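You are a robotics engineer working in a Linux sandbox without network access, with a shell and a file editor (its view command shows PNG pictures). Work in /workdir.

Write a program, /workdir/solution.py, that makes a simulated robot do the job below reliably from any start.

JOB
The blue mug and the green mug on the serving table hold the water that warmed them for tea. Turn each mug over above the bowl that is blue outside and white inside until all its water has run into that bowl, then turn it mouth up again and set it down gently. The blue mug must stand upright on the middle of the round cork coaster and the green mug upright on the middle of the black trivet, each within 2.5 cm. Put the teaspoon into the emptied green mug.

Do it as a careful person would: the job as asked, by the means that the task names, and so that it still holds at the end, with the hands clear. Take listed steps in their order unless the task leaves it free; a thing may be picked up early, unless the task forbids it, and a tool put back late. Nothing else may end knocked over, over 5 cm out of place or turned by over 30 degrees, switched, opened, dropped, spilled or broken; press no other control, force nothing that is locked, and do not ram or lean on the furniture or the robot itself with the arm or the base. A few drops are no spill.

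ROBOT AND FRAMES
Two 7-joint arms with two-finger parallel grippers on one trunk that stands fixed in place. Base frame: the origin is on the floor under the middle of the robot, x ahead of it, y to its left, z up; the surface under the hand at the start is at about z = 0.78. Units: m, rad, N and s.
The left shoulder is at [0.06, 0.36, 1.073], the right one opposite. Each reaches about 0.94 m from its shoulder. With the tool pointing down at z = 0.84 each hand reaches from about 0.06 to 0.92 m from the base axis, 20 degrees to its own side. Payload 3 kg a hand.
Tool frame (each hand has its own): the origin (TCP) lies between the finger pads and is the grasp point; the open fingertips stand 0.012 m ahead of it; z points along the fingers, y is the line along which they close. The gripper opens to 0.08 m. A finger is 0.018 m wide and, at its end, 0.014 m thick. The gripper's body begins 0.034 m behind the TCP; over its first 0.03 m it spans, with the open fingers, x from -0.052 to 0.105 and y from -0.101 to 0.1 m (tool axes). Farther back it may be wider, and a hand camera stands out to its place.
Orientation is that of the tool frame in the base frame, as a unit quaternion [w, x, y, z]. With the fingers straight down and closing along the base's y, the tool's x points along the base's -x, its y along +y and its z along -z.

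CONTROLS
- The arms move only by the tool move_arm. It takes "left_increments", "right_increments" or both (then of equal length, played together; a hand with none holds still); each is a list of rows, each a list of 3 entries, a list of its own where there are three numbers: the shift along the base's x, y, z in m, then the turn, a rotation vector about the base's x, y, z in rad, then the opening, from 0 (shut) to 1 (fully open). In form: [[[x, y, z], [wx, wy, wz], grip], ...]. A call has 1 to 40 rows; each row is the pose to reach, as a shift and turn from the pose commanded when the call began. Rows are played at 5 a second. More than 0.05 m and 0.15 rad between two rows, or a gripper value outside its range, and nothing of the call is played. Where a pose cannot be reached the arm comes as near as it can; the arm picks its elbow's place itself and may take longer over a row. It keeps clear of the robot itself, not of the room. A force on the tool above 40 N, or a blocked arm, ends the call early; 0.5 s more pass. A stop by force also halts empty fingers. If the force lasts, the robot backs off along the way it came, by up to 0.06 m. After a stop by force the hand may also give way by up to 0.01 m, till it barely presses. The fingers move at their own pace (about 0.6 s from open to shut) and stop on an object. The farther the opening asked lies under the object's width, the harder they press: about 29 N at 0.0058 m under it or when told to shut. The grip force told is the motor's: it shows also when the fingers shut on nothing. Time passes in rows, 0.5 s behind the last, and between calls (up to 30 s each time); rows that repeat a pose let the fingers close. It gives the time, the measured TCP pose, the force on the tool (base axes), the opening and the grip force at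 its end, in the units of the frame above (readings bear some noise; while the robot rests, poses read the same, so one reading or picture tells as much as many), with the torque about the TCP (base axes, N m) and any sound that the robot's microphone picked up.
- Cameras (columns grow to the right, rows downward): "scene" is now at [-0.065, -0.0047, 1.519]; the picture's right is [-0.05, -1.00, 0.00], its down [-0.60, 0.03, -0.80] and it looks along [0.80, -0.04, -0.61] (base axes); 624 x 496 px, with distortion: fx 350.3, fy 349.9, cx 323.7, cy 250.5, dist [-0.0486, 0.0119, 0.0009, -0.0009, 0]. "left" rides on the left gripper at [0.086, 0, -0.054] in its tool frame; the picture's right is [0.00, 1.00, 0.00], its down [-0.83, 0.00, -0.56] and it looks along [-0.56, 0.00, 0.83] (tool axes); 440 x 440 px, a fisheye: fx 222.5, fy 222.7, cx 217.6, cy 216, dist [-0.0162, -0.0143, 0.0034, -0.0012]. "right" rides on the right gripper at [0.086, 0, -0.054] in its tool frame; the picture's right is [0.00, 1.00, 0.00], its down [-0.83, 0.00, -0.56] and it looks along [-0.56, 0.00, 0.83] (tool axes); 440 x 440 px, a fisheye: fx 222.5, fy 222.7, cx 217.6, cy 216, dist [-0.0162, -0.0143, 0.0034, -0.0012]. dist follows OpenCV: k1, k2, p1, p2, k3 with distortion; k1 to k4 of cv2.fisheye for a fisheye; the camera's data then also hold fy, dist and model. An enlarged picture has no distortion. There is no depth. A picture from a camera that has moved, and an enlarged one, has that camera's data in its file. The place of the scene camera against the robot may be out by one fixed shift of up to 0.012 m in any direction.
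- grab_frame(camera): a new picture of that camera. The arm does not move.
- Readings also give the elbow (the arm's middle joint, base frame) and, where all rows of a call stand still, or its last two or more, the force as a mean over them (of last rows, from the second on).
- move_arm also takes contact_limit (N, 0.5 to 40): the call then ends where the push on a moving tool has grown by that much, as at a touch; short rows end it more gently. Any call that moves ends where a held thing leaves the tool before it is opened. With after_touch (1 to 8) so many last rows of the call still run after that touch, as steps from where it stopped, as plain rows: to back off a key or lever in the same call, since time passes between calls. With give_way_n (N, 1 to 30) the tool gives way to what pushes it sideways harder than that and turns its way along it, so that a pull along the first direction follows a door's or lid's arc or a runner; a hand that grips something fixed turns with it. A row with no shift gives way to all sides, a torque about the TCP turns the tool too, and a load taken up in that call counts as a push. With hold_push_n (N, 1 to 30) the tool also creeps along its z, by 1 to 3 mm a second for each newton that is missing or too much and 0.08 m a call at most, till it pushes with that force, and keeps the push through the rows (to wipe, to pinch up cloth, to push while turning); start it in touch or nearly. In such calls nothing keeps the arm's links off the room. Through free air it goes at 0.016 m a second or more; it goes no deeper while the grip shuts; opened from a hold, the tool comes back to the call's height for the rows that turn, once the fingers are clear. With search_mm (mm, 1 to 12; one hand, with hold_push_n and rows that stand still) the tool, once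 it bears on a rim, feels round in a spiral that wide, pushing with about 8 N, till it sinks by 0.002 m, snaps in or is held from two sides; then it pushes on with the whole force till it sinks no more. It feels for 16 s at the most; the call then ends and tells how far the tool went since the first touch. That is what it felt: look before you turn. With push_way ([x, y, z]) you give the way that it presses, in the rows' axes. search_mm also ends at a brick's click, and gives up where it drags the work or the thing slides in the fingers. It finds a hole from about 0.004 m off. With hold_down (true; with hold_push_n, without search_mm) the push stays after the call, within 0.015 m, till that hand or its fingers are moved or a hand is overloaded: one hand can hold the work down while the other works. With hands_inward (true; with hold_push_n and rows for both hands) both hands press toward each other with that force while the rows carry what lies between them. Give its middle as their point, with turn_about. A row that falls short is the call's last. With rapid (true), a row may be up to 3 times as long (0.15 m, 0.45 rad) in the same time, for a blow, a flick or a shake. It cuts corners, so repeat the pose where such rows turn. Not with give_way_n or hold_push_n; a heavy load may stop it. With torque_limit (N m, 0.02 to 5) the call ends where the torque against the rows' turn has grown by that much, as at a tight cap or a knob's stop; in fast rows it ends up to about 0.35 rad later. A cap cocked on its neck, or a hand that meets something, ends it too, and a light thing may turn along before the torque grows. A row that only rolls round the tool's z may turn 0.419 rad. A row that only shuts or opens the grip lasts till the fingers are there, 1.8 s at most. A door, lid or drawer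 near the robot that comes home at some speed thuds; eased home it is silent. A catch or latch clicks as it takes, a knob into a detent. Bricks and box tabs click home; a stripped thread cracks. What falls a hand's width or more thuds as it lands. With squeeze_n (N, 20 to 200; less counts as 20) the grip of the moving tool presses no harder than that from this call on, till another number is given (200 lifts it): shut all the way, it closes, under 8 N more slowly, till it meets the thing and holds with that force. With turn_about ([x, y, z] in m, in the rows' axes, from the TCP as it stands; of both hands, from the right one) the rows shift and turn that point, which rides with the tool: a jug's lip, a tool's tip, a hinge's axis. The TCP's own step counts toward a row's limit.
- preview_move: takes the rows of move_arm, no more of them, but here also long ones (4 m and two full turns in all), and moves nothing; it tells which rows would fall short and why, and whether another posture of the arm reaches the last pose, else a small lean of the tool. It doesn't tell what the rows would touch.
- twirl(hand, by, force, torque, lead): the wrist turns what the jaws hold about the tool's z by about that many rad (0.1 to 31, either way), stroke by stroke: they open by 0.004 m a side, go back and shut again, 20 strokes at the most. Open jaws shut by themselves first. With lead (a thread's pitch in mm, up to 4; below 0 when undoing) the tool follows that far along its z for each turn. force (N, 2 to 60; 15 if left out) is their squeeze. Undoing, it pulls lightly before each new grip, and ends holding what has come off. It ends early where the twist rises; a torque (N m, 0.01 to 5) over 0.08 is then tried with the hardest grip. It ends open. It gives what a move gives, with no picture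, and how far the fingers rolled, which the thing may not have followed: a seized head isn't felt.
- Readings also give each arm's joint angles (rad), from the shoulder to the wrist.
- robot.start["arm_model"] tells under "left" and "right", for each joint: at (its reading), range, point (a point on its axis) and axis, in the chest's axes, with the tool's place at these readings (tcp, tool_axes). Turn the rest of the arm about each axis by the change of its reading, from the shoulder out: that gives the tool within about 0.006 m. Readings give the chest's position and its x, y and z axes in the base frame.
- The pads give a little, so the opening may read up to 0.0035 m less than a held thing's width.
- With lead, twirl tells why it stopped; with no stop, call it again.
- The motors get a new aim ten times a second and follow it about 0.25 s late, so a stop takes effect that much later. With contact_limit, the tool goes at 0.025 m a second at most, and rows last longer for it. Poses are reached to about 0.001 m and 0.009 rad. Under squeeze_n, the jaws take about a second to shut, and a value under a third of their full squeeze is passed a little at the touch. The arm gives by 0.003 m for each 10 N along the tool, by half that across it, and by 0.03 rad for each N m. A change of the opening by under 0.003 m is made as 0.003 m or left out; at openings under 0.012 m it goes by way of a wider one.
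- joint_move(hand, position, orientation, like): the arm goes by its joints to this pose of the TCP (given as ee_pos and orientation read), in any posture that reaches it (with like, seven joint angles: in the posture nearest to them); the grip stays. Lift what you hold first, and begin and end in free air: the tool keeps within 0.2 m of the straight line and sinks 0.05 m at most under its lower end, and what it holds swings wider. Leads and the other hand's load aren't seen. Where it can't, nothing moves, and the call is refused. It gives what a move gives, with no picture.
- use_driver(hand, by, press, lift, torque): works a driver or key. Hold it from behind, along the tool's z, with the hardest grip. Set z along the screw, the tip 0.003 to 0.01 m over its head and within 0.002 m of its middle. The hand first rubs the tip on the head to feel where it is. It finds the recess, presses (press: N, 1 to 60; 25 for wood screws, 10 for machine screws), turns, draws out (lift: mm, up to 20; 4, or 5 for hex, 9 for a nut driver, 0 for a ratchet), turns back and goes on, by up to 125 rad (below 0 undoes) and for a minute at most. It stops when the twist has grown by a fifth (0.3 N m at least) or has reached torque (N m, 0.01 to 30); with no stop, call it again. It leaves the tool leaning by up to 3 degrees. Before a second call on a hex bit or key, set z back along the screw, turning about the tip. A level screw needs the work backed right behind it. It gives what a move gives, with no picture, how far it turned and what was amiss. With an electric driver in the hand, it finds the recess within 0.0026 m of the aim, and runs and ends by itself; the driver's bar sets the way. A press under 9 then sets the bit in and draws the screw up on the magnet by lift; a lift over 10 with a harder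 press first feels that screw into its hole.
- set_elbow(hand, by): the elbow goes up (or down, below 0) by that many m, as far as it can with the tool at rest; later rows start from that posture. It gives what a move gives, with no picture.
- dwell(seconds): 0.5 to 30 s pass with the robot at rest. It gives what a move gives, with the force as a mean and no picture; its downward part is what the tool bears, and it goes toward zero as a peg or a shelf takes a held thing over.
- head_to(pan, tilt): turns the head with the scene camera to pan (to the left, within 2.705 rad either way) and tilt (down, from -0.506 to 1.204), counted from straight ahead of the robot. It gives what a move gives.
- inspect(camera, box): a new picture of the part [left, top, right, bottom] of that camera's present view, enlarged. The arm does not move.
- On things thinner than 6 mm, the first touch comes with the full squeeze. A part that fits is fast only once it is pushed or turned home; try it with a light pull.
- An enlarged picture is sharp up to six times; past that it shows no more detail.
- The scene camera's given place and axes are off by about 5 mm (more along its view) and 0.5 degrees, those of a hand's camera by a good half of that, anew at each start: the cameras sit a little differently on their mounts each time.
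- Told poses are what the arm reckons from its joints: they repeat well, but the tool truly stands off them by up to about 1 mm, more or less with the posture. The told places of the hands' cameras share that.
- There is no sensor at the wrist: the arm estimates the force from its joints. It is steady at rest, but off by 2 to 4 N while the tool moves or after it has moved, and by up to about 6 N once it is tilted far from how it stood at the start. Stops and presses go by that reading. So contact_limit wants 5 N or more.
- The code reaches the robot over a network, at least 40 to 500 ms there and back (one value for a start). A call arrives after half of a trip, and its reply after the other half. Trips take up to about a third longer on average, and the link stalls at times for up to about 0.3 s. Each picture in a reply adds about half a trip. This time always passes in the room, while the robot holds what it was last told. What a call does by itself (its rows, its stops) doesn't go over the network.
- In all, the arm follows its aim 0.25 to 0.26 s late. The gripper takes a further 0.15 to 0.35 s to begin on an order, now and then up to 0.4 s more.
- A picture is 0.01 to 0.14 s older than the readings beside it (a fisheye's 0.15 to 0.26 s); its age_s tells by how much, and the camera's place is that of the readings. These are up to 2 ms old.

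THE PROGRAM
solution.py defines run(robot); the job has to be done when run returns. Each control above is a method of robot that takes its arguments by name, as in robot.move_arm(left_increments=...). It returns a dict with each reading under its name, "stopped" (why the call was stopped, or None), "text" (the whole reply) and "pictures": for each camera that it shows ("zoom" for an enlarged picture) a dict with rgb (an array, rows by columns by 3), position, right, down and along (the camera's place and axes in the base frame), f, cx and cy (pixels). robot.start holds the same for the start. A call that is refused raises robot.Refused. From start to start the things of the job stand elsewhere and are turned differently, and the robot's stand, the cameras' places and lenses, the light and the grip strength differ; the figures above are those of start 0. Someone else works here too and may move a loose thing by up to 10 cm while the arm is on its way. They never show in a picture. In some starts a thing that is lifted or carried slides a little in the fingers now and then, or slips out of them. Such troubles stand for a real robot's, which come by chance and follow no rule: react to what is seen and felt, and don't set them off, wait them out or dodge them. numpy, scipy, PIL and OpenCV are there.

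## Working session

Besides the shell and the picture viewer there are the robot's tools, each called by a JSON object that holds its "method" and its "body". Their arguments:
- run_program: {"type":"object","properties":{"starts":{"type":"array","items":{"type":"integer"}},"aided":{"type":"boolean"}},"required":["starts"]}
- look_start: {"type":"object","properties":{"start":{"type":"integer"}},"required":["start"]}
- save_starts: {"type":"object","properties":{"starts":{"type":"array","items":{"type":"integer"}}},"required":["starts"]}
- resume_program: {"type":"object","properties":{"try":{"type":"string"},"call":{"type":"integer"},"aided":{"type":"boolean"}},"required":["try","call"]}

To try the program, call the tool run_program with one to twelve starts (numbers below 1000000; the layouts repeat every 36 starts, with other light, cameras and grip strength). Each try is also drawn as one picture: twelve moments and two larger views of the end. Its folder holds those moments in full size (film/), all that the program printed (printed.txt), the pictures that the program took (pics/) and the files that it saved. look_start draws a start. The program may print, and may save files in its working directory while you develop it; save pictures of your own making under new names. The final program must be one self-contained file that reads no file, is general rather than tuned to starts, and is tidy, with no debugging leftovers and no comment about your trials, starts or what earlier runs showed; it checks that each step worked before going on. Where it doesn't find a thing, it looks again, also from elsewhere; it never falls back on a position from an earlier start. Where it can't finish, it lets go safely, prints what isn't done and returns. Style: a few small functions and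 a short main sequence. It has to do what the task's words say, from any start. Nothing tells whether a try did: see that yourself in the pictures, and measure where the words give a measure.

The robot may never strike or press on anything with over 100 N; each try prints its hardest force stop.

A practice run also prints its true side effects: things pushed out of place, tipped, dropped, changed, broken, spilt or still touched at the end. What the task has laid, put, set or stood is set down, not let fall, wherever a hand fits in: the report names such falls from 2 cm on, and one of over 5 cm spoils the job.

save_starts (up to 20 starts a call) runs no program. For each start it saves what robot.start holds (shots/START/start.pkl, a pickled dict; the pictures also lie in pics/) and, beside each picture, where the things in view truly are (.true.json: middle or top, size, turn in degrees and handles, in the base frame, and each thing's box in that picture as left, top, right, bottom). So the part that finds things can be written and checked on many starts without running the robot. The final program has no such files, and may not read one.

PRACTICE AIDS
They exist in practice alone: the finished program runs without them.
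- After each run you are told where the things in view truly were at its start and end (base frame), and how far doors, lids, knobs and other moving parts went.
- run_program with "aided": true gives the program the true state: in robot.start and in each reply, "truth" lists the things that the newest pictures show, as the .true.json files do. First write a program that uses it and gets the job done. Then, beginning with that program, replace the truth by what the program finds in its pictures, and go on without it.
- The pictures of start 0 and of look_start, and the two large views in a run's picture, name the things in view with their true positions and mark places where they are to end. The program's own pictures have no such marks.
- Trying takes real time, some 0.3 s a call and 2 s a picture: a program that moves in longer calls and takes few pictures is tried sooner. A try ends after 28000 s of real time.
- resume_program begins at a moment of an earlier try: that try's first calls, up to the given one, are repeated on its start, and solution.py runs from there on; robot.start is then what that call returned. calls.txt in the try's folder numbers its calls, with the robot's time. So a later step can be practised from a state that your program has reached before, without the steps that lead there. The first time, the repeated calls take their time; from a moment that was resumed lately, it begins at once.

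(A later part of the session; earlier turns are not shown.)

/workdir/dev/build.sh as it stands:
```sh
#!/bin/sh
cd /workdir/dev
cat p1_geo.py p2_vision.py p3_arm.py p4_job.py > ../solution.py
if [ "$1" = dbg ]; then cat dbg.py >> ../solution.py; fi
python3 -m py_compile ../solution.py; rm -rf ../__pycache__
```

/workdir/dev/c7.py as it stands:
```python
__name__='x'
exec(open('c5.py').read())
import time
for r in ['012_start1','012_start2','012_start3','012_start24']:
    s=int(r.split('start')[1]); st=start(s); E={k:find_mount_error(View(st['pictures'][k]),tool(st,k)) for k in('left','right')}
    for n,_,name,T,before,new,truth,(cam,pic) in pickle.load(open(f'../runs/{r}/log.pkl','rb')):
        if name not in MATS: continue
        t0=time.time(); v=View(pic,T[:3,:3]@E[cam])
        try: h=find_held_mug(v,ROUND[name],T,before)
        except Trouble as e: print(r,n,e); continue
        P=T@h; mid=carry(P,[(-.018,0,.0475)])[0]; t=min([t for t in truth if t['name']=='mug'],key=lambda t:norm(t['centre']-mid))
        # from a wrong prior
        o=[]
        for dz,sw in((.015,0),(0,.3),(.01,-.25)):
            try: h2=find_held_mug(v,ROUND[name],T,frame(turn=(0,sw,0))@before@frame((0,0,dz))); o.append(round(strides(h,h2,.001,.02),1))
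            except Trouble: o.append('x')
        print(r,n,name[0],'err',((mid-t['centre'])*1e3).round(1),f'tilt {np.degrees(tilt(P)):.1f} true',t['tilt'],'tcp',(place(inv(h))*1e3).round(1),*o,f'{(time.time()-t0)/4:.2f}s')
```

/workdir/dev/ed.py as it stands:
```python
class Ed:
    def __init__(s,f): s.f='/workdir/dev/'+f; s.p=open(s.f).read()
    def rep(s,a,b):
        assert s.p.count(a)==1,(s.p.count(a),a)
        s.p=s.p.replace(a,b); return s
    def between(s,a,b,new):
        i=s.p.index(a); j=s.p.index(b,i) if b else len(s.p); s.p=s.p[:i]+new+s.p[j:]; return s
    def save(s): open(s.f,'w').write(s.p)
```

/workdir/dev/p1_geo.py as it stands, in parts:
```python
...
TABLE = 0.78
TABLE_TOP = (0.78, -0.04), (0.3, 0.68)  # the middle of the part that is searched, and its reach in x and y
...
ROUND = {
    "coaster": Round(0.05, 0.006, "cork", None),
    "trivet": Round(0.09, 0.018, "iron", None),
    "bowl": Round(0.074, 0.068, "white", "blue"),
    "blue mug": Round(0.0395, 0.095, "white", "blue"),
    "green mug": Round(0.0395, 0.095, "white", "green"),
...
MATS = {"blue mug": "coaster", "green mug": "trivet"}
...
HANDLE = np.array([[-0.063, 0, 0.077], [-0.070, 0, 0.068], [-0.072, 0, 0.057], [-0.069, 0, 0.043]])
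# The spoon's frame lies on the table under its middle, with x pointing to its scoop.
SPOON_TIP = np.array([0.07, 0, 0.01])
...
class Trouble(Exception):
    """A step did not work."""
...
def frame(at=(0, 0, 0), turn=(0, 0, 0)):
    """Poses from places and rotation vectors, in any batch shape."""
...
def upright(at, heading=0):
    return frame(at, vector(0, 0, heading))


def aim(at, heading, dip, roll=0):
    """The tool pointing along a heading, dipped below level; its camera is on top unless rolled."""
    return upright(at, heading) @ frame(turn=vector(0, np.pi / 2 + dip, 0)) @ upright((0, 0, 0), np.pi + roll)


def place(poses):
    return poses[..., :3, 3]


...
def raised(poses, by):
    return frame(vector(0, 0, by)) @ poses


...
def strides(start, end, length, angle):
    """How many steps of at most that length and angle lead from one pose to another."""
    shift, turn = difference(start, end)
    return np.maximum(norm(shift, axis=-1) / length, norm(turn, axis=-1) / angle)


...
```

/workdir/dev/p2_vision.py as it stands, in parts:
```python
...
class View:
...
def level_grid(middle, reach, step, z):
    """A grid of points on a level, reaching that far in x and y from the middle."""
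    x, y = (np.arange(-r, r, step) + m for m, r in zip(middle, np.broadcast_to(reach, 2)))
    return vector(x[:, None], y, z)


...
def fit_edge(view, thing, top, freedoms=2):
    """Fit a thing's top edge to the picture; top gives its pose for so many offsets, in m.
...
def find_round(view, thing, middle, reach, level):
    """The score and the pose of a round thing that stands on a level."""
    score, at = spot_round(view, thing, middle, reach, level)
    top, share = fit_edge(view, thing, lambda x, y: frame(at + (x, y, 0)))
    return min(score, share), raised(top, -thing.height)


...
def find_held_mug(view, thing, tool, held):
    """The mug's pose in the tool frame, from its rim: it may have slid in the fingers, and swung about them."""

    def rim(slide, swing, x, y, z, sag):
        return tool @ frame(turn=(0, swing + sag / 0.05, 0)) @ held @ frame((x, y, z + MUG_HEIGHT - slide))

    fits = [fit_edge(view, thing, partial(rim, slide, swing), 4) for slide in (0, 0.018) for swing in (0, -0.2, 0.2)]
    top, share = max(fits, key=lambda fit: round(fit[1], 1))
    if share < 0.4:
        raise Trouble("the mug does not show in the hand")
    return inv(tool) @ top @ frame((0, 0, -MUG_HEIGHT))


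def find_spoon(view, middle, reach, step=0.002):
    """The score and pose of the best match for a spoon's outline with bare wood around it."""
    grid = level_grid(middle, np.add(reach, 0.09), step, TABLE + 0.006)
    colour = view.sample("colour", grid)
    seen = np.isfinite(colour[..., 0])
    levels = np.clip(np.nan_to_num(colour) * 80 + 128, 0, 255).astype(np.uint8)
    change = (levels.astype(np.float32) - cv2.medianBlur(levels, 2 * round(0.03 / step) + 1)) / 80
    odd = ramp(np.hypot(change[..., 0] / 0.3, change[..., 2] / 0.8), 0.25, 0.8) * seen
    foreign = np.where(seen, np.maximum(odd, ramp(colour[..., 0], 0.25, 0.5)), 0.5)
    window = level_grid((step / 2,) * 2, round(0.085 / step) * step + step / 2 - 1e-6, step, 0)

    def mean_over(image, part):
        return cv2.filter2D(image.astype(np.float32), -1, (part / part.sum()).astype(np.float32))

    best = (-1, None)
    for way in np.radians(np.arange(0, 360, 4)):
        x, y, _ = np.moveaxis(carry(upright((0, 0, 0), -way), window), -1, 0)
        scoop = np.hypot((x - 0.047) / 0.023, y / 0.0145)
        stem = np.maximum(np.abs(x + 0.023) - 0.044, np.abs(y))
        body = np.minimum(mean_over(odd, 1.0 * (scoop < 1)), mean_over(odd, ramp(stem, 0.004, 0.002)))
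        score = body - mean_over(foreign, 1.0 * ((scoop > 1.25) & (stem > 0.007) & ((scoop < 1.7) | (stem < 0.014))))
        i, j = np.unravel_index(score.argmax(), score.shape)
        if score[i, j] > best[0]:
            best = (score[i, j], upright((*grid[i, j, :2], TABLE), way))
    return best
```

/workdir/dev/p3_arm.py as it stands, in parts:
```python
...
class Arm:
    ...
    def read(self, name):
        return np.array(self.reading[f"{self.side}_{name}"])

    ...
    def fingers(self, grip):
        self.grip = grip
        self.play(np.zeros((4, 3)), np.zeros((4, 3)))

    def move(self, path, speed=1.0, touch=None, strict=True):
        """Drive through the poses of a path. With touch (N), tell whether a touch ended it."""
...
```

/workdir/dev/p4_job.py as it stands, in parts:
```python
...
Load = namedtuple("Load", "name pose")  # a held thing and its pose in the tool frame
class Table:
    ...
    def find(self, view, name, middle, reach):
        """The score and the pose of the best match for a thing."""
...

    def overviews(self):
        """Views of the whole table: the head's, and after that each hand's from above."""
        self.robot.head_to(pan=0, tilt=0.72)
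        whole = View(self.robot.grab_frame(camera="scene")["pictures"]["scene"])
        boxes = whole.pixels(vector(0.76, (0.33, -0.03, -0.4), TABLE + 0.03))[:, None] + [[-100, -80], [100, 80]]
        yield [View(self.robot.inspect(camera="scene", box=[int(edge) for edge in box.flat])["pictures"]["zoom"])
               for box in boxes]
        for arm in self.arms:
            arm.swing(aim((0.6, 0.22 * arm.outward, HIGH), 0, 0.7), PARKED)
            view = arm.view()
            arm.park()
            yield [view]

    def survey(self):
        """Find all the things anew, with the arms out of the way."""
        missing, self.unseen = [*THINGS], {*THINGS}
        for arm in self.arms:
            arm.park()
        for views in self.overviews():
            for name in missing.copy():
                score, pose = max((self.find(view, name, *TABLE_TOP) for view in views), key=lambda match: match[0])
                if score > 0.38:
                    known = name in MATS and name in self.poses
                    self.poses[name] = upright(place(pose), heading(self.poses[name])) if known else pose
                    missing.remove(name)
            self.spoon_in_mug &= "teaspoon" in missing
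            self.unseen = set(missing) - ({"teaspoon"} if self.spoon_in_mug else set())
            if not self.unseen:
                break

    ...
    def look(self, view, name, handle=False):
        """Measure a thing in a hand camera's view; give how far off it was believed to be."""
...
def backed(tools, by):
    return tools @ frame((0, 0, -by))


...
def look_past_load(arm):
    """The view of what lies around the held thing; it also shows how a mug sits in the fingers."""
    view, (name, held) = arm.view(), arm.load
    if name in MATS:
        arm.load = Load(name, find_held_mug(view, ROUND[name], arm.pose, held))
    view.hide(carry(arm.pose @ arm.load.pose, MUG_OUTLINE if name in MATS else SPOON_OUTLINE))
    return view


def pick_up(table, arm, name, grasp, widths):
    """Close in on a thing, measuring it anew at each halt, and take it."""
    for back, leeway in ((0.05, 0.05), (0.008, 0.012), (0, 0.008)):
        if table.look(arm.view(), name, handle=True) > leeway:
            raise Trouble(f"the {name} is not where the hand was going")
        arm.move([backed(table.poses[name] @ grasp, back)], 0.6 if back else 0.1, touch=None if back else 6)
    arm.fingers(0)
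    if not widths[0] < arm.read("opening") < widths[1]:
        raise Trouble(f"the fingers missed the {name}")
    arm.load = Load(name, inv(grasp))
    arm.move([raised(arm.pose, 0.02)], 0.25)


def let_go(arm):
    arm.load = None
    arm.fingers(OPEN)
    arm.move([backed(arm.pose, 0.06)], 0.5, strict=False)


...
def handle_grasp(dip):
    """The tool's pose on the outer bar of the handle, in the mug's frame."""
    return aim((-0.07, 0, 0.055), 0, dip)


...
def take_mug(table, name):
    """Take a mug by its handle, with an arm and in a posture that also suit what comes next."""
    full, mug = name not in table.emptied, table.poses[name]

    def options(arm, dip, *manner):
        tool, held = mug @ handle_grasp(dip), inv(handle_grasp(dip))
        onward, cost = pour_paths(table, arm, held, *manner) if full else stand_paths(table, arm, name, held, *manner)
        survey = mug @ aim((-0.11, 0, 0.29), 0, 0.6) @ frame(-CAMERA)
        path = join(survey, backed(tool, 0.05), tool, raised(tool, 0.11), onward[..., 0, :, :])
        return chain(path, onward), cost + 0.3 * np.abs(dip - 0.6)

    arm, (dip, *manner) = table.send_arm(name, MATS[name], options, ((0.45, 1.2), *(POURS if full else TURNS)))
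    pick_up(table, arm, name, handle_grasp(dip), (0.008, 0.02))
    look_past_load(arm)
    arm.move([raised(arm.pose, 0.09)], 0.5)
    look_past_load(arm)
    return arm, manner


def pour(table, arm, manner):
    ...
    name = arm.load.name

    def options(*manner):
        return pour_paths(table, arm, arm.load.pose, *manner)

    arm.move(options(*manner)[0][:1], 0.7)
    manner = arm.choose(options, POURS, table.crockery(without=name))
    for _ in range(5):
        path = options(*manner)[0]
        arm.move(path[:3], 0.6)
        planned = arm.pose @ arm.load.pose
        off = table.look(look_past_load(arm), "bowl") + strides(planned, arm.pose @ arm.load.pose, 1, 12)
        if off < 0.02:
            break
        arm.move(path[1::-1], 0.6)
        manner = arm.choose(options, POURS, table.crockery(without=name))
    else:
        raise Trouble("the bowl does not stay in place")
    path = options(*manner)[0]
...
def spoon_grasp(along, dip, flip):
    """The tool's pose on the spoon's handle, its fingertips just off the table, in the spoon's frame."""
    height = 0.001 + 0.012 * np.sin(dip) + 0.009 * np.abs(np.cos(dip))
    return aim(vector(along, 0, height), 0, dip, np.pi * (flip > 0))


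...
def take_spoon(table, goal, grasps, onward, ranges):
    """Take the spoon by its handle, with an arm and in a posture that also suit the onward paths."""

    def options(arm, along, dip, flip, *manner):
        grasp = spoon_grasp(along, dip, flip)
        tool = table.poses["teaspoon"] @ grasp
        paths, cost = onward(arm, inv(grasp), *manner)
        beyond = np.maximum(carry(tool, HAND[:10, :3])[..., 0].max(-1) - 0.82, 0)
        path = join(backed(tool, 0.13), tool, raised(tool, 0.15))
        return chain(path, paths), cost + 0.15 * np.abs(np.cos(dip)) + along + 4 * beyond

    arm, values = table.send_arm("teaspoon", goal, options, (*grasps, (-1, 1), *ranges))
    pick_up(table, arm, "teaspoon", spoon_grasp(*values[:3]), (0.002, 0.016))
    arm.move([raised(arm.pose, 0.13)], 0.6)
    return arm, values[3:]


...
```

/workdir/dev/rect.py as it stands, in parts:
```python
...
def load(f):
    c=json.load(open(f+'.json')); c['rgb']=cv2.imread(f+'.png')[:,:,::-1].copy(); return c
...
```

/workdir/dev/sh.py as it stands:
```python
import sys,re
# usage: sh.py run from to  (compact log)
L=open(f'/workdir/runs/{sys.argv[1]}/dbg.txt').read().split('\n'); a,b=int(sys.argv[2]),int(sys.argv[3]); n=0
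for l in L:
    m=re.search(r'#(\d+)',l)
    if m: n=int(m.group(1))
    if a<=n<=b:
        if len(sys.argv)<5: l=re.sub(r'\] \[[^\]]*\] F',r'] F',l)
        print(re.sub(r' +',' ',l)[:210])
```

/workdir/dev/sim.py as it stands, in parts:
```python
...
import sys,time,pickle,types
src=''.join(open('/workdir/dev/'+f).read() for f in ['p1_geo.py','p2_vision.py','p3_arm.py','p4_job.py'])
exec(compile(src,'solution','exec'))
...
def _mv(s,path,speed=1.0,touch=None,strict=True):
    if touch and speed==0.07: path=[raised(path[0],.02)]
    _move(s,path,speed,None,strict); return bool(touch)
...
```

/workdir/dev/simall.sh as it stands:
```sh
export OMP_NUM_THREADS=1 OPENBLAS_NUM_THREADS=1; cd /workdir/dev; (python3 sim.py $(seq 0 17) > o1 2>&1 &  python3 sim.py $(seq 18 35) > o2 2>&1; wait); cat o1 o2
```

```bash
cd /workdir/dev && python3 - <<'E'
from ed import Ed
Ed('p2_vision.py').rep('''    top, share = max(fits, key=lambda fit: round(fit[1], 1))
''','''    top, share = max(fits, key=lambda fit: fit[1] - strides(fit[0], rim(*np.zeros(6)), 0.3, 3))
''').rep('''    top, share = fit_edge(view, thing, lambda x, y: frame(at + (x, y, 0)))
    return min(score, share), raised(top, -thing.height)
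''','''    sunk = 0 if thing.wall else thing.height / 4  # a mat's near side looks like its top, so its edge shows lower there
    across = np.cross(at - view.eye, (0, 0, 1))
    top, share = fit_edge(view, thing, lambda x, y: frame(at + (x, y, -sunk), across / norm(across) * sunk / thing.radius))
    return min(score, share), upright((*place(top)[:2], level))
''').rep('''    grid = level_grid(middle, np.add(reach, 0.09), step, TABLE + 0.006)
''','''    pad = round(0.085 / step)
    grid = level_grid(middle, np.add(reach, pad * step), step, TABLE + 0.006)
''').rep('round(0.085 / step) * step + step / 2 - 1e-6','pad * step + step / 2 - 1e-6'
).rep('''(part / part.sum()).astype(np.float32))
''','''(part / part.sum()).astype(np.float32))[pad:-pad, pad:-pad]
''').rep('upright((*grid[i, j, :2], TABLE), way)','upright((*grid[i + pad, j + pad, :2], TABLE), way)').save()

Ed('p4_job.py').between('def pick_up','def let_go','''def pick_up(table, arm, name, grasp, widths, lift):
    """Close in on a thing, measuring it anew at each halt, take it and lift it."""
    for back, leeway in ((0.04, 0.05), (0, 0.015)):
        if table.look(arm.view(), name, handle=True) > leeway:
            raise Trouble(f"the {name} is not where the hand was going")
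        tool = backed(table.poses[name] @ grasp, back)
        arm.move([tool], 0.6 if back else 0.15, touch=None if back else 7)
    if norm(place(arm.pose) - place(tool)) > 0.003:
        raise Trouble(f"the fingers met something on their way to the {name}")
    arm.fingers(0)
    if not widths[0] < arm.read("opening") < widths[1]:
        raise Trouble(f"the fingers missed the {name}")
    arm.load = Load(name, inv(grasp))
    arm.move([raised(tool, lift)], 0.4)


''').rep('''    pick_up(table, arm, name, handle_grasp(dip), (0.008, 0.02))
    look_past_load(arm)
    arm.move([raised(arm.pose, 0.09)], 0.5)
    look_past_load(arm)
''','''    pick_up(table, arm, name, handle_grasp(dip), (0.008, 0.02), 0.11)
    look_past_load(arm)
''').rep('''    pick_up(table, arm, "teaspoon", spoon_grasp(*values[:3]), (0.002, 0.016))
    arm.move([raised(arm.pose, 0.13)], 0.6)
''','''    pick_up(table, arm, "teaspoon", spoon_grasp(*values[:3]), (0.002, 0.016), 0.15)
''').rep('''                score, pose = max((self.find(view, name, *TABLE_TOP) for view in views), key=lambda match: match[0])
                if score > 0.38:
''','''                score, pose = max(self.matches(views, name), key=lambda match: match[0])
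                if score > 0.46:
''').rep('''    def overviews(self):''','''    def matches(self, views, name):
        """Scores and poses for a thing. A mug may cover much of a mat, so less will do at a mat's last place."""
        for view in views:
            yield self.find(view, name, *TABLE_TOP)
            if name in MATS.values() and name in self.poses:
                score, pose = self.find(view, name, place(self.poses[name])[:2], 0.03)
                yield score + 0.2, pose

    def overviews(self):''').rep('< 0.017','< 0.02').rep('''    path = options(*manner)[0]
    try:
''','''    if norm(place(inv(arm.load.pose)) - BAR) > 0.011:
        raise Trouble(f"the {name} has slid in the fingers")
    path = options(*manner)[0]
    try:
''').rep('aim((-0.07, 0, 0.055), 0, dip)','aim(BAR, 0, dip)').save()
Ed('p1_geo.py').rep('''# The spoon's frame''','''BAR = np.array([-0.07, 0, 0.055])  # where the handle is held
# The spoon's frame''').save()
E
sed -n '/^def pour(/,/^def set_down/p' p4_job.py
```

```text
def pour(table, arm, manner):
    """Turn the held mug over above the bowl, and back. It is sighted past the half-tilted mug."""
    name = arm.load.name

    def options(*manner):
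        return pour_paths(table, arm, arm.load.pose, *manner)

    arm.move(options(*manner)[0][:1], 0.7)
    manner = arm.choose(options, POURS, table.crockery(without=name))
    for _ in range(5):
        path = options(*manner)[0]
        arm.move(path[:3], 0.6)
        planned = arm.pose @ arm.load.pose
        off = table.look(look_past_load(arm), "bowl") + strides(planned, arm.pose @ arm.load.pose, 1, 12)
        if off < 0.02:
            break
        arm.move(path[1::-1], 0.6)
        manner = arm.choose(options, POURS, table.crockery(without=name))
    else:
        raise Trouble("the bowl does not stay in place")
    if norm(place(inv(arm.load.pose)) - BAR) > 0.011:
        raise Trouble(f"the {name} has slid in the fingers")
    path = options(*manner)[0]
    try:
        arm.move(path[2:], 0.5)
        arm.reading = arm.robot.dwell(seconds=2)
        turned = arm.pose
    finally:
        arm.move(path[strides(arm.pose, path, 1, 1).argmin()::-1], strict=False)
    look_past_load(arm)
    if tilt(turned @ arm.load.pose) < 2:
        raise Trouble(f"the {name} was not turned over far enough")
    table.emptied.add(name)


def set_down(table, arm):
```

```bash
cd /workdir/dev && python3 - <<'E'
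from ed import Ed
Ed('p4_job.py').rep('''    if norm(place(inv(arm.load.pose)) - BAR) > 0.011:
        raise Trouble(f"the {name} has slid in the fingers")
''','').rep('''        arm.load = Load(name, find_held_mug(view, ROUND[name], arm.pose, held))
''','''        arm.load = Load(name, find_held_mug(view, ROUND[name], arm.pose, held))
        if norm(place(inv(arm.load.pose)) - BAR) > 0.011:
            raise Trouble(f"the {name} has slid in the fingers")
''').save()
Ed('sim.py').rep("    if touch and speed==0.07:","    if touch and speed==0.07 :").save()
E
python3 c7.py | grep -E " [1-9][0-9]\.[0-9] [0-9. ]*s$| x " | head; sh build.sh dbg; time sh simall.sh
```

```text
012_start1 18 b err [ 0.9 -0.6  0.9] tilt 1.4 true 0 tcp [-64.2   0.4  66.6] 2.0 11.6 2.7 0.07s
012_start1 20 b err [ 0.8 -0.4  1.1] tilt 1.3 true 0 tcp [-63.9   0.7  66.6] 1.7 13.6 1.9 0.07s
012_start1 25 b err [ 0.1 -0.   0.5] tilt 18.2 true 18 tcp [-63.6   0.4  66.6] 1.7 13.5 1.6 0.07s
012_start1 30 b err [0.1 0.3 0.5] tilt 2.2 true 1 tcp [-63.8   0.7  66.6] 2.4 13.9 2.3 0.07s
012_start1 59 g err [ 1.6 -0.7 -1. ] tilt 0.4 true 1 tcp [-61.8  -0.1  69.9] 1.4 11.1 2.5 0.07s
012_start2 70 g err [ 2.9 -1.5 -2.7] tilt 3.5 true 1 tcp [-64.7  -0.8  74.8] 0.7 0.3 10.6 0.08s
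012_start24 18 b err [ 0.5 -0.5  0.3] tilt 1.6 true 0 tcp [-63.3   0.8  66. ] 0.2 12.9 2.6 0.07s
012_start24 25 b err [ 0.8 -0.7  1.5] tilt 19.8 true 20 tcp [-62.5   0.1  65.5] 0.3 12.5 3.7 0.08s
012_start24 30 b err [ 0.1 -1.4  1. ] tilt 0.9 true 2 tcp [-61.9   2.8  65.5] 1.0 10.2 1.0 0.08s
012_start24 34 b err [ 1.4 -0.4  0.5] tilt 0.5 true 1 tcp [-63.4   3.   67.1] 0.2 10.2 6.0 0.08s
Still running in the background as job /tmp/bash_jobs.1000/9c704cd08b83 (pid 3907).
```

```bash
cd /workdir/dev && cat o1 o2 | cut -c1-200
```

```text
0 L 0.24 a34 0.34 0.35 R 0.35 a35 0.35 0.35 R 0.34 d71 0.35 <Done.> min 0.25 rows 502 31s
1 L 0.28 a38 0.34 0.35 R 0.22 a34 0.31 0.35 R 0.27 d81f 0.28 <Done.> min 0.26 rows 518 31s
2 L 0.19 a33 0.18 0.21 R 0.31 a43 0.36 0.35 R 0.33 d71 0.35 <Done.> min 0.12 rows 512 30s
3 L 0.32 a34 0.35 0.35 R 0.26 a41 0.26 0.35 R 0.34 d68 0.35 <Done.> min 0.26 rows 525 31s
4 L 0.24 a34 0.23 0.34 R 0.34 a37 0.35 0.35 R 0.30 d56 0.32 <Done.> min 0.23 rows 497 31s
5 L 0.26 a41 0.36 0.35 R 0.24 a30 0.27 0.35 R 0.12 d46 0.35 <Done.> min 0.26 rows 510 30s
6 L 0.20 a35 0.37 0.35 R 0.30 a26 0.30 0.36 R 0.18 d89f 0.18 <Done.> min 0.20 rows 529 29s
7 L 0.09 a35 0.17 0.08 R 0.29 a34 0.35 0.35 R 0.33 d71f 0.32 <Done.> min 0.13 rows 538 31s
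8 L 0.32 a36 0.35 0.35 R 0.25 a34 0.27 0.29 R 0.33 d72f 0.33 <Done.> min 0.27 rows 509 32s
9 L 0.28 a35 0.35 0.35 R 0.22 a34 0.24 0.20 R 0.27 d77f 0.28 <Done.> min 0.22 rows 530 31s
10 L 0.36 a43 0.36 0.35 R 0.17 a35 0.22 0.18 R 0.35 d69 0.35 <Done.> min 0.21 rows 517 30s
11 L 0.16 a64 0.36 0.35 R 0.21 a32 0.19 0.23 R 0.28 d55 0.42 <Done.> min 0.16 rows 519 30s
12 L 0.35 a40 0.35 0.37 R 0.24 a33 0.23 0.36 R 0.28 d77f 0.28 <Done.> min 0.22 rows 519 30s
13 L 0.31 a35 0.34 0.35 R 0.18 a34 0.19 0.32 R 0.31 d58 0.35 <Done.> min 0.18 rows 503 31s
14 L 0.33 a38 0.38 0.35 R 0.23 a36 0.25 0.20 R 0.33 d71f 0.33 <Done.> min 0.20 rows 516 32s
15 L 0.34 a36 0.35 0.35 R 0.19 a34 0.22 0.17 R x L x L 0.36 lay[-0.04  1.51  0.82 -0.02  0.09  0.45] R 0.26 d81f 0.26 <Done.> min 0.18 rows 640 47s
16 L 0.26 a35 0.35 0.35 R 0.17 a34 0.20 0.17 R 0.10 d77f 0.20 <Done.> min 0.16 rows 528 31s
17 L 0.32 a34 0.31 0.36 R 0.30 a34 0.35 0.35 R 0.28 d79f 0.28 <Done.> min 0.29 rows 515 31s
18 L x R x <e blue mug where it has to go.> L x R x <e blue mug where it has to go.> L x R x <e blue mug where it has to go.> L x R x <e blue mug where it has to go.> L x R x <e blue mug where it has 
19 L 0.36 a40 0.35 0.35 R 0.19 a33 0.19 0.14 R 0.12 d92f 0.15 <Done.> min 0.14 rows 523 29s
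20 L 0.29 a34 0.34 0.35 R 0.26 a33 0.27 0.26 R 0.19 d84 0.19 <Done.> min 0.26 rows 506 31s
21 L 0.30 a35 0.35 0.35 R 0.24 a32 0.24 0.34 R x L x L 0.24 lay[ 0.01  2.14  0.51 -0.01  0.04  0.9 ] R 0.30 d76f 0.30 <Done.> min 0.24 rows 612 38s
22 L 0.23 a37 0.26 0.26 R 0.31 a37 0.34 0.35 R 0.27 d77 0.27 <Done.> min 0.26 rows 528 31s
23 L 0.34 a37 0.35 0.35 R 0.23 a36 0.22 0.29 R 0.23 d85f 0.24 <Done.> min 0.20 rows 536 30s
24 L 0.24 a32 0.35 0.36 R 0.21 a30 0.22 0.29 R x L x R 0.25 lay[ 0.01  2.22  0.66 -0.02  0.1   1.6 ] R 0.29 d79f 0.30 <Done.> min 0.23 rows 637 39s
25 L 0.31 a38 0.36 0.35 R 0.17 a34 0.20 0.16 R x L x L 0.35 lay[-0.04  1.55 -0.96 -0.02  0.06  0.87] R 0.30 d79f 0.30 <Done.> min 0.20 rows 627 42s
26 L 0.21 a35 0.25 0.16 R 0.20 a35 0.19 0.23 R 0.31 d60 0.34 <Done.> min 0.18 rows 493 29s
27 L 0.33 a43 0.35 0.36 R 0.13 a33 0.19 0.18 R 0.19 d84 0.19 <Done.> min 0.15 rows 529 28s
28 L 0.34 a35 0.35 0.35 R 0.31 a33 0.31 0.36 R 0.31 d77f 0.29 <Done.> min 0.31 rows 509 30s
29 L 0.25 a45 0.35 0.35 R 0.13 a32 0.20 0.18 R 0.24 d79 0.24 <Done.> min 0.18 rows 526 32s
30 L 0.34 a37 0.33 0.35 R 0.31 a37 0.31 0.35 R 0.12 d89 0.13 <Done.> min 0.19 rows 516 32s
31 L 0.24 a37 0.36 0.35 R 0.24 a31 0.28 0.32 R 0.29 d76f 0.29 <Done.> min 0.26 rows 522 36s
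32 L 0.20 a34 0.28 0.28 R 0.31 a33 0.30 0.36 R x L x L 0.36 lay[-0.03  1.56 -0.37 -0.    0.    0.89] R 0.25 d83f 0.25 <Done.> min 0.26 rows 647 45s
33 L 0.26 a36 0.35 0.35 R 0.29 a26 0.35 0.35 R x L x L 0.35 lay[-0.04  1.45  1.   -0.02  0.1   0.31] R 0.27 d77f 0.28 <Done.> min 0.27 rows 630 39s
34 L 0.28 a38 0.37 0.35 R 0.24 a37 0.20 0.20 R 0.27 d79f 0.25 <Done.> min 0.20 rows 535 29s
35 L 0.35 a36 0.34 0.35 R 0.23 a36 0.22 0.27 R 0.19 d84 0.19 <Done.> min 0.20 rows 521 30s
```

{"method": "run_program", "body": {"starts": [1,3,24,40], "aided": true}}

```text
start 1: the program ran to its end; ended at 498 s after 200 calls; force stops 0; side effects: none; picture: runs/018_start1/film.png
truly, at the start (base frame, m): mug middle [0.739, 0.273, 0.827], turned 180.0 degrees; slop bowl middle [0.856, 0.029, 0.814], turned 68.0 degrees; coaster top [0.664, 0.141, 0.786], turned -94.0 degrees; mug middle [0.599, -0.187, 0.827], turned 180.0 degrees; trivet top [0.659, -0.545, 0.798], turned -101.0 degrees; teaspoon middle [0.656, -0.102, 0.787], turned -170.0 degrees; coaster middle [0.664, 0.141, 0.783], turned -94.0 degrees
truly, at the end (base frame, m): mug middle [0.647, 0.143, 0.833], turned 178.0 degrees; slop bowl middle [0.856, 0.029, 0.814], turned 68.0 degrees; coaster top [0.664, 0.141, 0.786], turned -94.0 degrees; mug middle [0.644, -0.533, 0.845], turned 144.0 degrees; trivet top [0.659, -0.545, 0.798], turned -101.0 degrees; teaspoon middle [0.657, -0.518, 0.87], turned -84.0 degrees; trivet middle [0.659, -0.545, 0.789], turned -101.0 degrees; sponge middle [0.875, -0.7, 0.796]
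truly, parts that move: left serving table drawer slides from 0 (shut) to 340 (open) mm: 0 at the start, 0 to 0 on the way, 0 at the end; kettle switch turns from 0 (shut) to 14 (open) degrees: 0 at the start, 0 to 0 on the way, 0 at the end; kettle lid turns from 0 (shut) to 82 (open) degrees: -0 at the start, -0 to -0 on the way, -0 at the end; middle serving table drawer slides from 0 (shut) to 340 (open) mm: 0 at the start, 0 to 0 on the way, 0 at the end; dial turns from 0 (shut) to 355 (open) degrees: 0 at the start, 0 to 0 on the way, 0 at the end
Trying to put the teaspoon into the green mug: the table is not in view.
Trying to put the teaspoon into the green mug: the table is not in view.
Trying to put the teaspoon into the green mug: the table is not in view.
Trying to put the teaspoon into the green mug: the table is not in view.
Done.

start 3: the program ran to its end; ended at 356 s after 135 calls; force stops 0; side effects: none; picture: runs/018_start3/film.png
truly, at the start (base frame, m): mug middle [0.865, 0.39, 0.827], turned 180.0 degrees; slop bowl middle [0.836, 0.076, 0.814], turned -72.0 degrees; coaster top [0.599, 0.319, 0.786], turned -106.0 degrees; mug middle [0.624, -0.284, 0.827], turned 180.0 degrees; trivet top [0.66, -0.457, 0.798], turned -109.0 degrees; teaspoon middle [0.587, 0.001, 0.787], turned 54.0 degrees; coaster middle [0.599, 0.319, 0.783], turned -106.0 degrees
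truly, at the end (base frame, m): mug middle [0.582, 0.312, 0.833], turned -151.0 degrees; slop bowl middle [0.836, 0.076, 0.814], turned -72.0 degrees; mug middle [0.639, -0.452, 0.845], turned 171.0 degrees; trivet top [0.66, -0.457, 0.798], turned -109.0 degrees; teaspoon middle [0.656, -0.432, 0.87], turned -89.0 degrees; trivet middle [0.66, -0.457, 0.789], turned -109.0 degrees; sponge middle [0.875, -0.65, 0.796]; coaster middle [0.599, 0.319, 0.783], turned -106.0 degrees
truly, parts that move: kettle switch turns from 0 (shut) to 14 (open) degrees: 0 at the start, 0 to 0 on the way, 0 at the end; kettle lid turns from 0 (shut) to 82 (open) degrees: -0 at the start, -0 to -0 on the way, -0 at the end; left serving table drawer slides from 0 (shut) to 340 (open) mm: 0 at the start, 0 to 0 on the way, 0 at the end; middle serving table drawer slides from 0 (shut) to 340 (open) mm: 0 at the start, 0 to 0 on the way, 0 at the end
Trying to put the teaspoon into the green mug: the teaspoon is not where the hand was going.
Trying to put the teaspoon into the green mug: the fingers missed the teaspoon.
Done.

start 24: the program ran to its end; ended at 373 s after 135 calls; force stops 0; side effects: none; picture: runs/018_start24/film.png
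truly, at the start (base frame, m): mug middle [0.956, 0.342, 0.827], turned 180.0 degrees; slop bowl middle [0.917, 0.108, 0.814], turned -179.0 degrees; coaster top [0.749, 0.406, 0.786], turned -19.0 degrees; mug middle [0.775, -0.156, 0.827], turned 180.0 degrees; trivet top [0.68, -0.346, 0.798], turned 107.0 degrees; teaspoon middle [0.875, -0.038, 0.787], turned -154.0 degrees; trivet middle [0.68, -0.346, 0.789], turned 107.0 degrees
truly, at the end (base frame, m): mug middle [0.729, 0.402, 0.833], turned -159.0 degrees; slop bowl middle [0.917, 0.108, 0.814], turned -179.0 degrees; coaster top [0.749, 0.406, 0.786], turned -19.0 degrees; mug middle [0.66, -0.341, 0.845], turned 169.0 degrees; teaspoon middle [0.674, -0.368, 0.869], turned 83.0 degrees; coaster middle [0.749, 0.406, 0.783], turned -19.0 degrees; trivet middle [0.68, -0.346, 0.789], turned 107.0 degrees; sponge middle [0.925, -0.65, 0.796]
truly, parts that move: kettle switch turns from 0 (shut) to 14 (open) degrees: 0 at the start, 0 to 0 on the way, 0 at the end; kettle lid turns from 0 (shut) to 82 (open) degrees: -0 at the start, -0 to -0 on the way, -0 at the end; left serving table drawer slides from 0 (shut) to 340 (open) mm: 0 at the start, 0 to 0 on the way, 0 at the end; middle serving table drawer slides from 0 (shut) to 340 (open) mm: 0 at the start, 0 to 0 on the way, 0 at the end
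Trying to put the teaspoon into the green mug: the fingers missed the teaspoon.
Done.

start 40: the program ran to its end; ended at 271 s after 103 calls; force stops 0; side effects: none; picture: runs/018_start40/film.png
truly, at the start (base frame, m): mug middle [0.908, 0.154, 0.827], turned 180.0 degrees; slop bowl middle [0.916, -0.07, 0.814], turned 90.0 degrees; coaster top [0.807, 0.284, 0.786], turned -138.0 degrees; mug middle [0.715, -0.183, 0.827], turned 180.0 degrees; trivet top [0.71, -0.55, 0.798], turned -26.0 degrees; teaspoon middle [0.749, -0.093, 0.787], turned -4.0 degrees
truly, at the end (base frame, m): mug middle [0.789, 0.283, 0.833], turned -175.0 degrees; slop bowl middle [0.916, -0.07, 0.814], turned 90.0 degrees; coaster top [0.807, 0.284, 0.786], turned -138.0 degrees; mug middle [0.693, -0.537, 0.845], turned 145.0 degrees; trivet top [0.71, -0.55, 0.798], turned -26.0 degrees; teaspoon middle [0.701, -0.57, 0.869], turned 69.0 degrees; trivet middle [0.71, -0.55, 0.789], turned -26.0 degrees; sponge middle [0.925, -0.7, 0.796]
truly, parts that move: left serving table drawer slides from 0 (shut) to 340 (open) mm: 0 at the start, 0 to 0 on the way, 0 at the end; kettle switch turns from 0 (shut) to 14 (open) degrees: 0 at the start, 0 to 0 on the way, 0 at the end; kettle lid turns from 0 (shut) to 82 (open) degrees: -0 at the start, -0 to -0 on the way, -0 at the end; middle serving table drawer slides from 0 (shut) to 340 (open) mm: 0 at the start, 0 to 0 on the way, 0 at the end
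Done.
```

View /workdir/runs/018_start40/film.png

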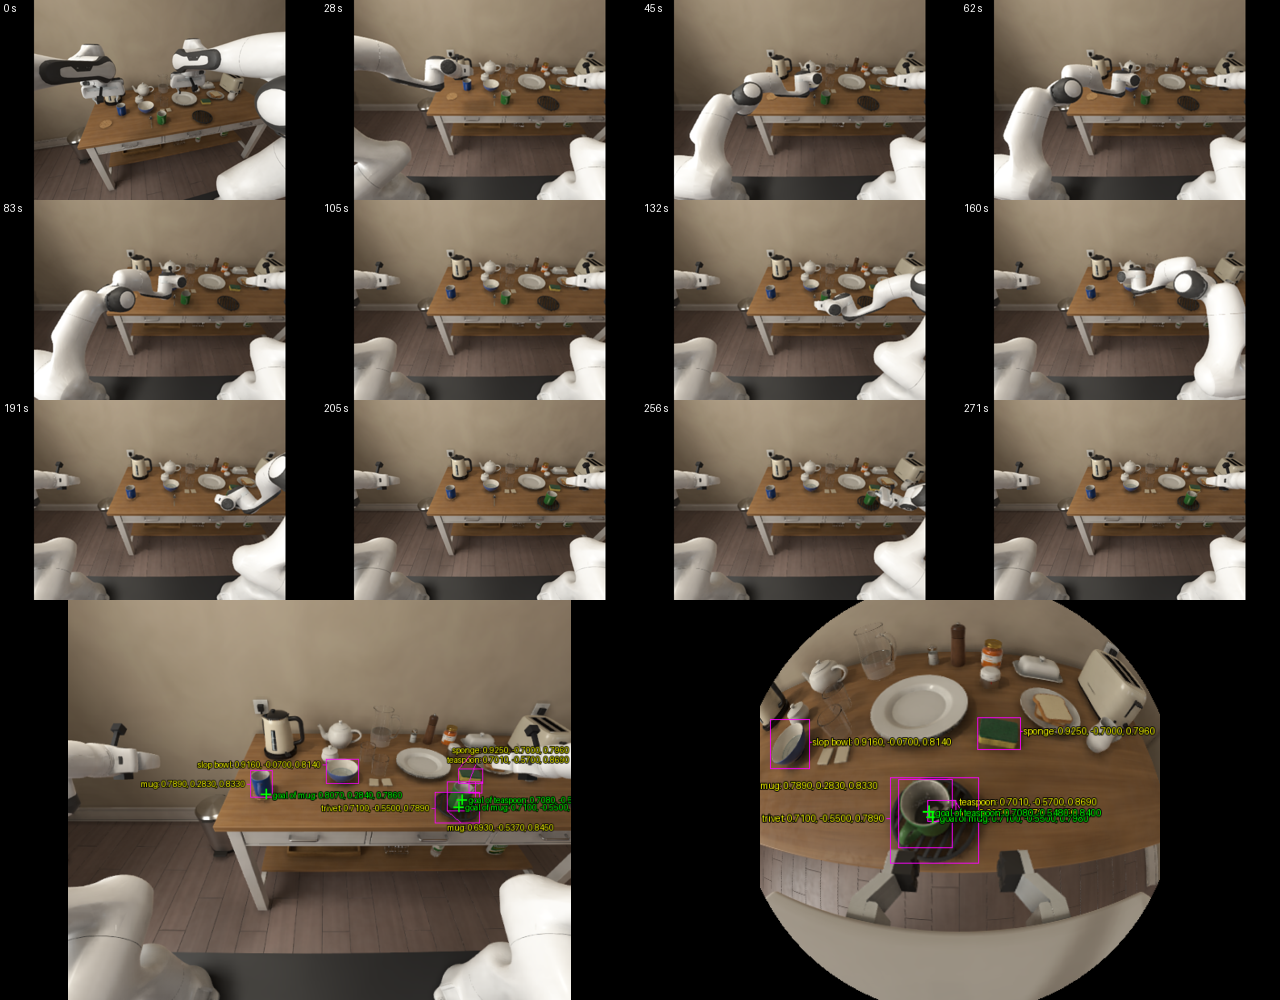

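```bash
cd /workdir && python3 dev/sh.py 018_start1 78 104 | grep -v "find .*\(mug\|bowl\|coaster\|trivet\)"; echo; python3 dev/sh.py 018_start3 80 125 | grep -v "find .*\(mug\|bowl\|coaster\|trivet\)" | cut -c1-150; ls runs/018_start1/pics/*png | sed 's/.*\///' | tr '\n' ' '
```

```text
 #78 192s move_ r 7 [ 0.708 -0.091 0.835] F [ 1.3 0.3 -1.2] op 0.0439 0.1 
 #79 find teaspoon 0.77 [ 0.658 -0.102 0.78 ] h -168 err [ 2. 0. -7.] yaw -170.0 tilt 0 z [0.78, 0.794]
 look teaspoon off 2.0 heading -168.0
 #80 196s move_ r 12 [ 0.705 -0.092 0.794] F [ 0.8 0.6 -0.6] op 0.0439 0.0 
 #81 198s move_ r 4 [ 0.705 -0.092 0.794] F [ 0.4 0.6 -0.6] op 0.0083 40.0 
 #82 201s move_ r 15 [ 0.705 -0.093 0.944] F [ 1.3 0.1 -0.7] op 0.0079 39.8 
 plan room 0.27 cost 0.02 [ 0. 1.275 -0.3 ]
 #83 208s move_ r 20 [ 0.764 -0.593 1.012] F [ 0.2 0.5 -0.7] op 0.0079 39.8 
 #84 held teaspoon [-45.396 -0. 20.564] dip 97.9 tilt 0 h 73 err [ 0.1 -2.8 4.5] yaw 74.0 tilt 5 z [0.986, 1.014]
 look green mug off 8.3 heading -36.0
 #85 212s move_ r 18 [ 0.666 -0.516 1.039] F [ 3.4 -1.5 0.1] op 0.0079 39.9 
 #86 held teaspoon [-45.396 -0. 20.564] dip 97.9 tilt 107 h -105 err [2.7 4.6 1.4] yaw -108.0 tilt 112 z [0.927, 1.061]
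PRINT Trying to put the teaspoon into the green mug: the table is not in view.
 #87 217s move_ r 22 [ 0.693 -0.222 1.038] F [ 0.6 -1.8 0.1] op 0.0079 39.8 
 #88 222s move_ r 21 [ 0.705 -0.092 0.814] F [ 0.3 -0.1 -0.7] op 0.0079 39.7 
 #89 223s move_ r 4 [ 0.705 -0.092 0.804] F [ 0.8 0. -0.7] op 0.0079 40.1 
 #90 226s move_ r 17 [ 0.705 -0.092 0.794] F [1.3 0.1 0. ] op 0.0083 40.4 STOP stopped in row 8 (right hand): the force on the tool changed by as much as was asked; the commanded pose now lies on the row's line
 #91 228s move_ r 4 [ 0.705 -0.092 0.794] F [ 1.1 -0.1 -0.7] op 0.0442 0.0 
 #92 229s move_ r 7 [ 0.714 -0.091 0.854] F [ 1.2 0. -1. ] op 0.0442 0.1 
 #93 231s move_ r 4 [ 0.713 -0.091 0.853] F [ 1.3 0. -0.8] op 0.0442 0.0 
 #94 233s move_ r 7 [ 0.721 -0.089 0.912] F [ 1.4 0. -1.3] op 0.0442 0.0 
 #95 235s move_ r 8 [ 0.699 -0.088 1.08 ] F [ 1.2 0.2 -0.6] op 0.0442 0.1 
 #96 239s joint r 0 [ 0.6 -0.6 1.08] F [-0.4 -2.6 -0.8] op 0.0442 0.0 
 #101 find teaspoon 0.87 [ 0.65 -0.1 0.78] h -168 err [-6. 3. -7.] yaw -168.0 tilt 0 z [0.78, 0.794]
 #101 find teaspoon 0.83 [ 0.65 -0.1 0.78] h -168 err [-6. 3. -7.] yaw -168.0 tilt 0 z [0.78, 0.794]
SURVEY unseen set() ['blue mug 3', 'green mug 8']
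 plan room 0.27 cost -0.01 [-0.096 -0.048 1.433 0.536 1.262 -0.287]
 #102 257s joint r 0 [ 0.7 -0.086 1.08 ] F [ 0.8 0.9 -1.1] op 0.0442 0.1 
 #103 259s move_ r 8 [ 0.714 -0.086 0.923] F [0.6 0.6 0.3] op 0.0442 0.1 
 #104 find teaspoon 0.94 [ 0.654 -0.104 0.78 ] h -168 err [-2. -1. -7.] yaw -168.0 tilt 0 z [0.78, 0.794]
 look teaspoon off 5.7 heading -168.0

 #82 find teaspoon 0.78 [ 0.59 -0.012 0.78 ] h 52 err [ 3. -13. -7.] yaw 54.0 tilt 0 z [0.78, 0.794]
 #82 find teaspoon 0.85 [ 0.588 -0.016 0.78 ] h 52 err [ 1. -17. -7.] yaw 54.0 tilt 0 z [0.78, 0.794]
 #82 find teaspoon 0.43 [0.848 0.002 0.78 ] h -8 err [261. 1. -7.] yaw 54.0 tilt 0 z [0.78, 0.794]
SURVEY unseen set() ['blue mug 3', 'green mug 5']
 plan room 0.35 cost 0.02 [ 0.037 -0.045 1.193 -0.954 -1.39 0.229]
 #83 230s joint r 0 [ 0.53 -0.089 1.08 ] F [ 1.3 1.3 -0.8] op 0.0438 0.1 
 #84 232s move_ r 8 [ 0.531 -0.09 0.916] F [0.6 1.7 1.2] op 0.0438 0.0 
 #85 find teaspoon 0.32 [0.59 0.008 0.78 ] h 56 err [ 3. 7. -7.] yaw 54.0 tilt 0 z [0.78, 0.794]
 look teaspoon off 24.1 heading 56.0
 #86 236s move_ r 8 [ 0.557 -0.042 0.833] F [ 0.3 0.7 -0.9] op 0.0438 0.1 
 #87 find teaspoon 0.97 [ 0.676 -0.006 0.78 ] h 44 err [ 0. 1. -7.] yaw 46.0 tilt 13 z [0.777, 0.798]
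 look teaspoon off 87.1 heading 44.0
PRINT Trying to put the teaspoon into the green mug: the teaspoon is not where the hand was going.
 #88 238s move_ r 4 [ 0.557 -0.042 0.833] F [-0.4 0.5 -0.6] op 0.0438 0.1 
 #89 240s move_ r 7 [ 0.544 -0.06 0.888] F [ 0.3 1.3 -1.1] op 0.0438 0.1 
 #90 243s move_ r 9 [ 0.544 -0.061 1.08 ] F [ 0. 1.2 -1.5] op 0.0438 0.1 
 #91 246s joint r 0 [ 0.6 -0.6 1.08] F [2.8 0.1 0.1] op 0.0438 0.1 
 #96 find teaspoon 0.85 [ 0.676 -0.022 0.78 ] h 44 err [ 0. -15. -7.] yaw 46.0 tilt 13 z [0.777, 0.798]
 #96 find teaspoon 0.91 [ 0.674 -0.024 0.78 ] h 44 err [ -2. -17. -7.] yaw 46.0 tilt 13 z [0.777, 0.798]
 #96 find teaspoon 0.61 [ 0.664 -0.034 0.78 ] h 44 err [-12. -27. -7.] yaw 46.0 tilt 13 z [0.777, 0.798]
SURVEY unseen set() ['blue mug 3', 'green mug 5']
 plan room 0.33 cost 0.00 [-0.031 -0.046 1.239 0.868 1.186 -0.253]
 #97 266s joint r 0 [ 0.61 -0.085 1.08 ] F [ 0.7 0.2 -0.8] op 0.0438 0.0 
 #98 268s move_ r 8 [ 0.611 -0.086 0.918] F [ 0. 1. -0.1] op 0.0438 0.0 
 #99 find teaspoon 0.88 [ 0.676 -0.008 0.78 ] h 48 err [ 0. -1. -7.] yaw 46.0 tilt 13 z [0.777, 0.798]
 look teaspoon off 16.1 heading 48.0
 #100 272s move_ r 8 [ 0.636 -0.051 0.834] F [0.7 1.2 0.1] op 0.0438 0.1 
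 #101 find teaspoon 0.77 [ 0.676 -0.008 0.78 ] h 48 err [ 0. -1. -7.] yaw 46.0 tilt 13 z [0.777, 0.798]
 look teaspoon off 0.0 heading 48.0
 #102 276s move_ r 12 [ 0.645 -0.043 0.795] F [ 1.3 2.2 -0.7] op 0.0438 0.0 
 #103 278s move_ r 4 [ 0.645 -0.043 0.8 ] F [-0.1 0.9 9.9] op 0.0018 29.6 
PRINT Trying to put the teaspoon into the green mug: the fingers missed the teaspoon.
 #104 281s move_ r 4 [ 0.645 -0.043 0.802] F [-0.9 2.1 -1.5] op 0.0442 0.0 
 #105 283s move_ r 7 [ 0.632 -0.058 0.852] F [ 0.3 0.6 -1.5] op 0.0442 0.2 
 #106 286s move_ r 10 [ 0.631 -0.058 1.08 ] F [ 0.7 0.6 -0.9] op 0.0442 0.1 
 #107 290s joint r 0 [ 0.599 -0.601 1.079] F [ 2.1 -0.1 0.2] op 0.0442 0.0 
 #112 find teaspoon 0.79 [ 0.688 -0.034 0.78 ] h 36 err [ 2. -17. -7.] yaw 41.0 tilt 5 z [0.779, 0.795]
 #112 find teaspoon 0.90 [ 0.686 -0.034 0.78 ] h 36 err [ 0. -17. -7.] yaw 41.0 tilt 5 z [0.779, 0.795]
 #112 find teaspoon 0.82 [ 0.684 -0.036 0.78 ] h 36 err [ -2. -19. -7.] yaw 41.0 tilt 5 z [0.779, 0.795]
SURVEY unseen set() ['blue mug 3', 'green mug 5']
 plan room 0.35 cost 0.02 [ 0.032 -0.046 1.182 -0.61 -1.406 0.231]
 #113 309s joint r 0 [ 0.609 -0.09 1.08 ] F [ 1.5 -0.4 -1.8] op 0.0442 0.1 
 #114 311s move_ r 8 [ 0.609 -0.089 0.915] F [ 0. 1.8 -0.1] op 0.0442 0.1 
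 #115 find teaspoon 0.81 [ 0.688 -0.014 0.78 ] h 40 err [ 2. 3. -7.] yaw 41.0 tilt 5 z [0.779, 0.795]
 look teaspoon off 20.1 heading 40.0
 #116 314s move_ r 8 [ 0.641 -0.053 0.832] F [ 0.3 0.5 -0.1] op 0.0442 0.1 
 #117 find teaspoon 0.79 [ 0.686 -0.018 0.78 ] h 40 err [ 0. -1. -7.] yaw 41.0 tilt 5 z [0.779, 0.795]
 look teaspoon off 4.5 heading 40.0
 #118 319s move_ r 11 [ 0.651 -0.048 0.796] F [0.7 0.3 0.2] op 0.0442 0.0 
 #119 321s move_ r 4 [ 0.651 -0.048 0.796] F [0.7 0.4 0.3] op 0.0076 30.3 
 #120 324s move_ r 15 [ 0.65 -0.048 0.945] F [ 0.9 1.7 -0.8] op 0.0076 29.6 
 plan room 0.35 cost 0.01 [ 0.007 -1.584 0.234]
 #121 332s move_ r 22 [ 0.788 -0.429 1.014] F [ 0.4 -1.3 -0.5] op 0.0076 29.6 
 #122 held teaspoon [36.508 0. 31.722] dip 67.7 tilt 0 h -91 err [-0.5 -4.4 0.2] yaw -91.0 tilt 4 z [0.996, 1.013]
 look green mug off 16.1 heading -8.9
 #123 336s move_ r 14 [ 0.656 -0.439 1.041] F [ 0.9 0.3 -1. ] op 0.0076 29.6 
 #124 held teaspoon [36.508 0. 31.722] dip 67.7 tilt 76 h -90 err [-0.5 -0.9 -3.7] yaw -88.0 tilt 77 z [0.928, 1.068]
 #125 342s move_ r 23 [ 0.656 -0.44 0.916] F [ 0.1 1.2 -0.5] op 0.0076 30.2 
000_left.png 000_right.png 000_scene.png 005_scene.png 006_zoom.png 007_zoom.png 008_zoom.png 012_left.png 014_left.png 019_left.png 026_left.png 034_left.png 036_left.png 039_left.png 049_scene.png 050_zoom.png 051_zoom.png 052_zoom.png 056_right.png 058_right.png 063_right.png 069_right.png 076_right.png 078_right.png 081_right.png 090_scene.png 091_zoom.png 092_zoom.png 093_zoom.png 097_right.png 099_right.png 105_right.png 108_right.png 122_scene.png 123_zoom.png 124_zoom.png 125_zoom.png 129_right.png 131_right.png 137_right.png 139_right.png 153_scene.png 154_zoom.png 155_zoom.png 156_zoom.png 160_right.png 162_right.png 168_right.png 170_right.png 183_scene.png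 184_zoom.png 185_zoom.png 186_zoom.png 189_right.png 192_right.png 197_right.png 199_right.png 207_scene.png 208_zoom.png 209_zoom.png 210_zoom.png 213_right.png 216_right.png 221_right.png 223_right.png 226_right.png 232_scene.png 233_zoom.png 234_zoom.png 235_zoom.png 
```

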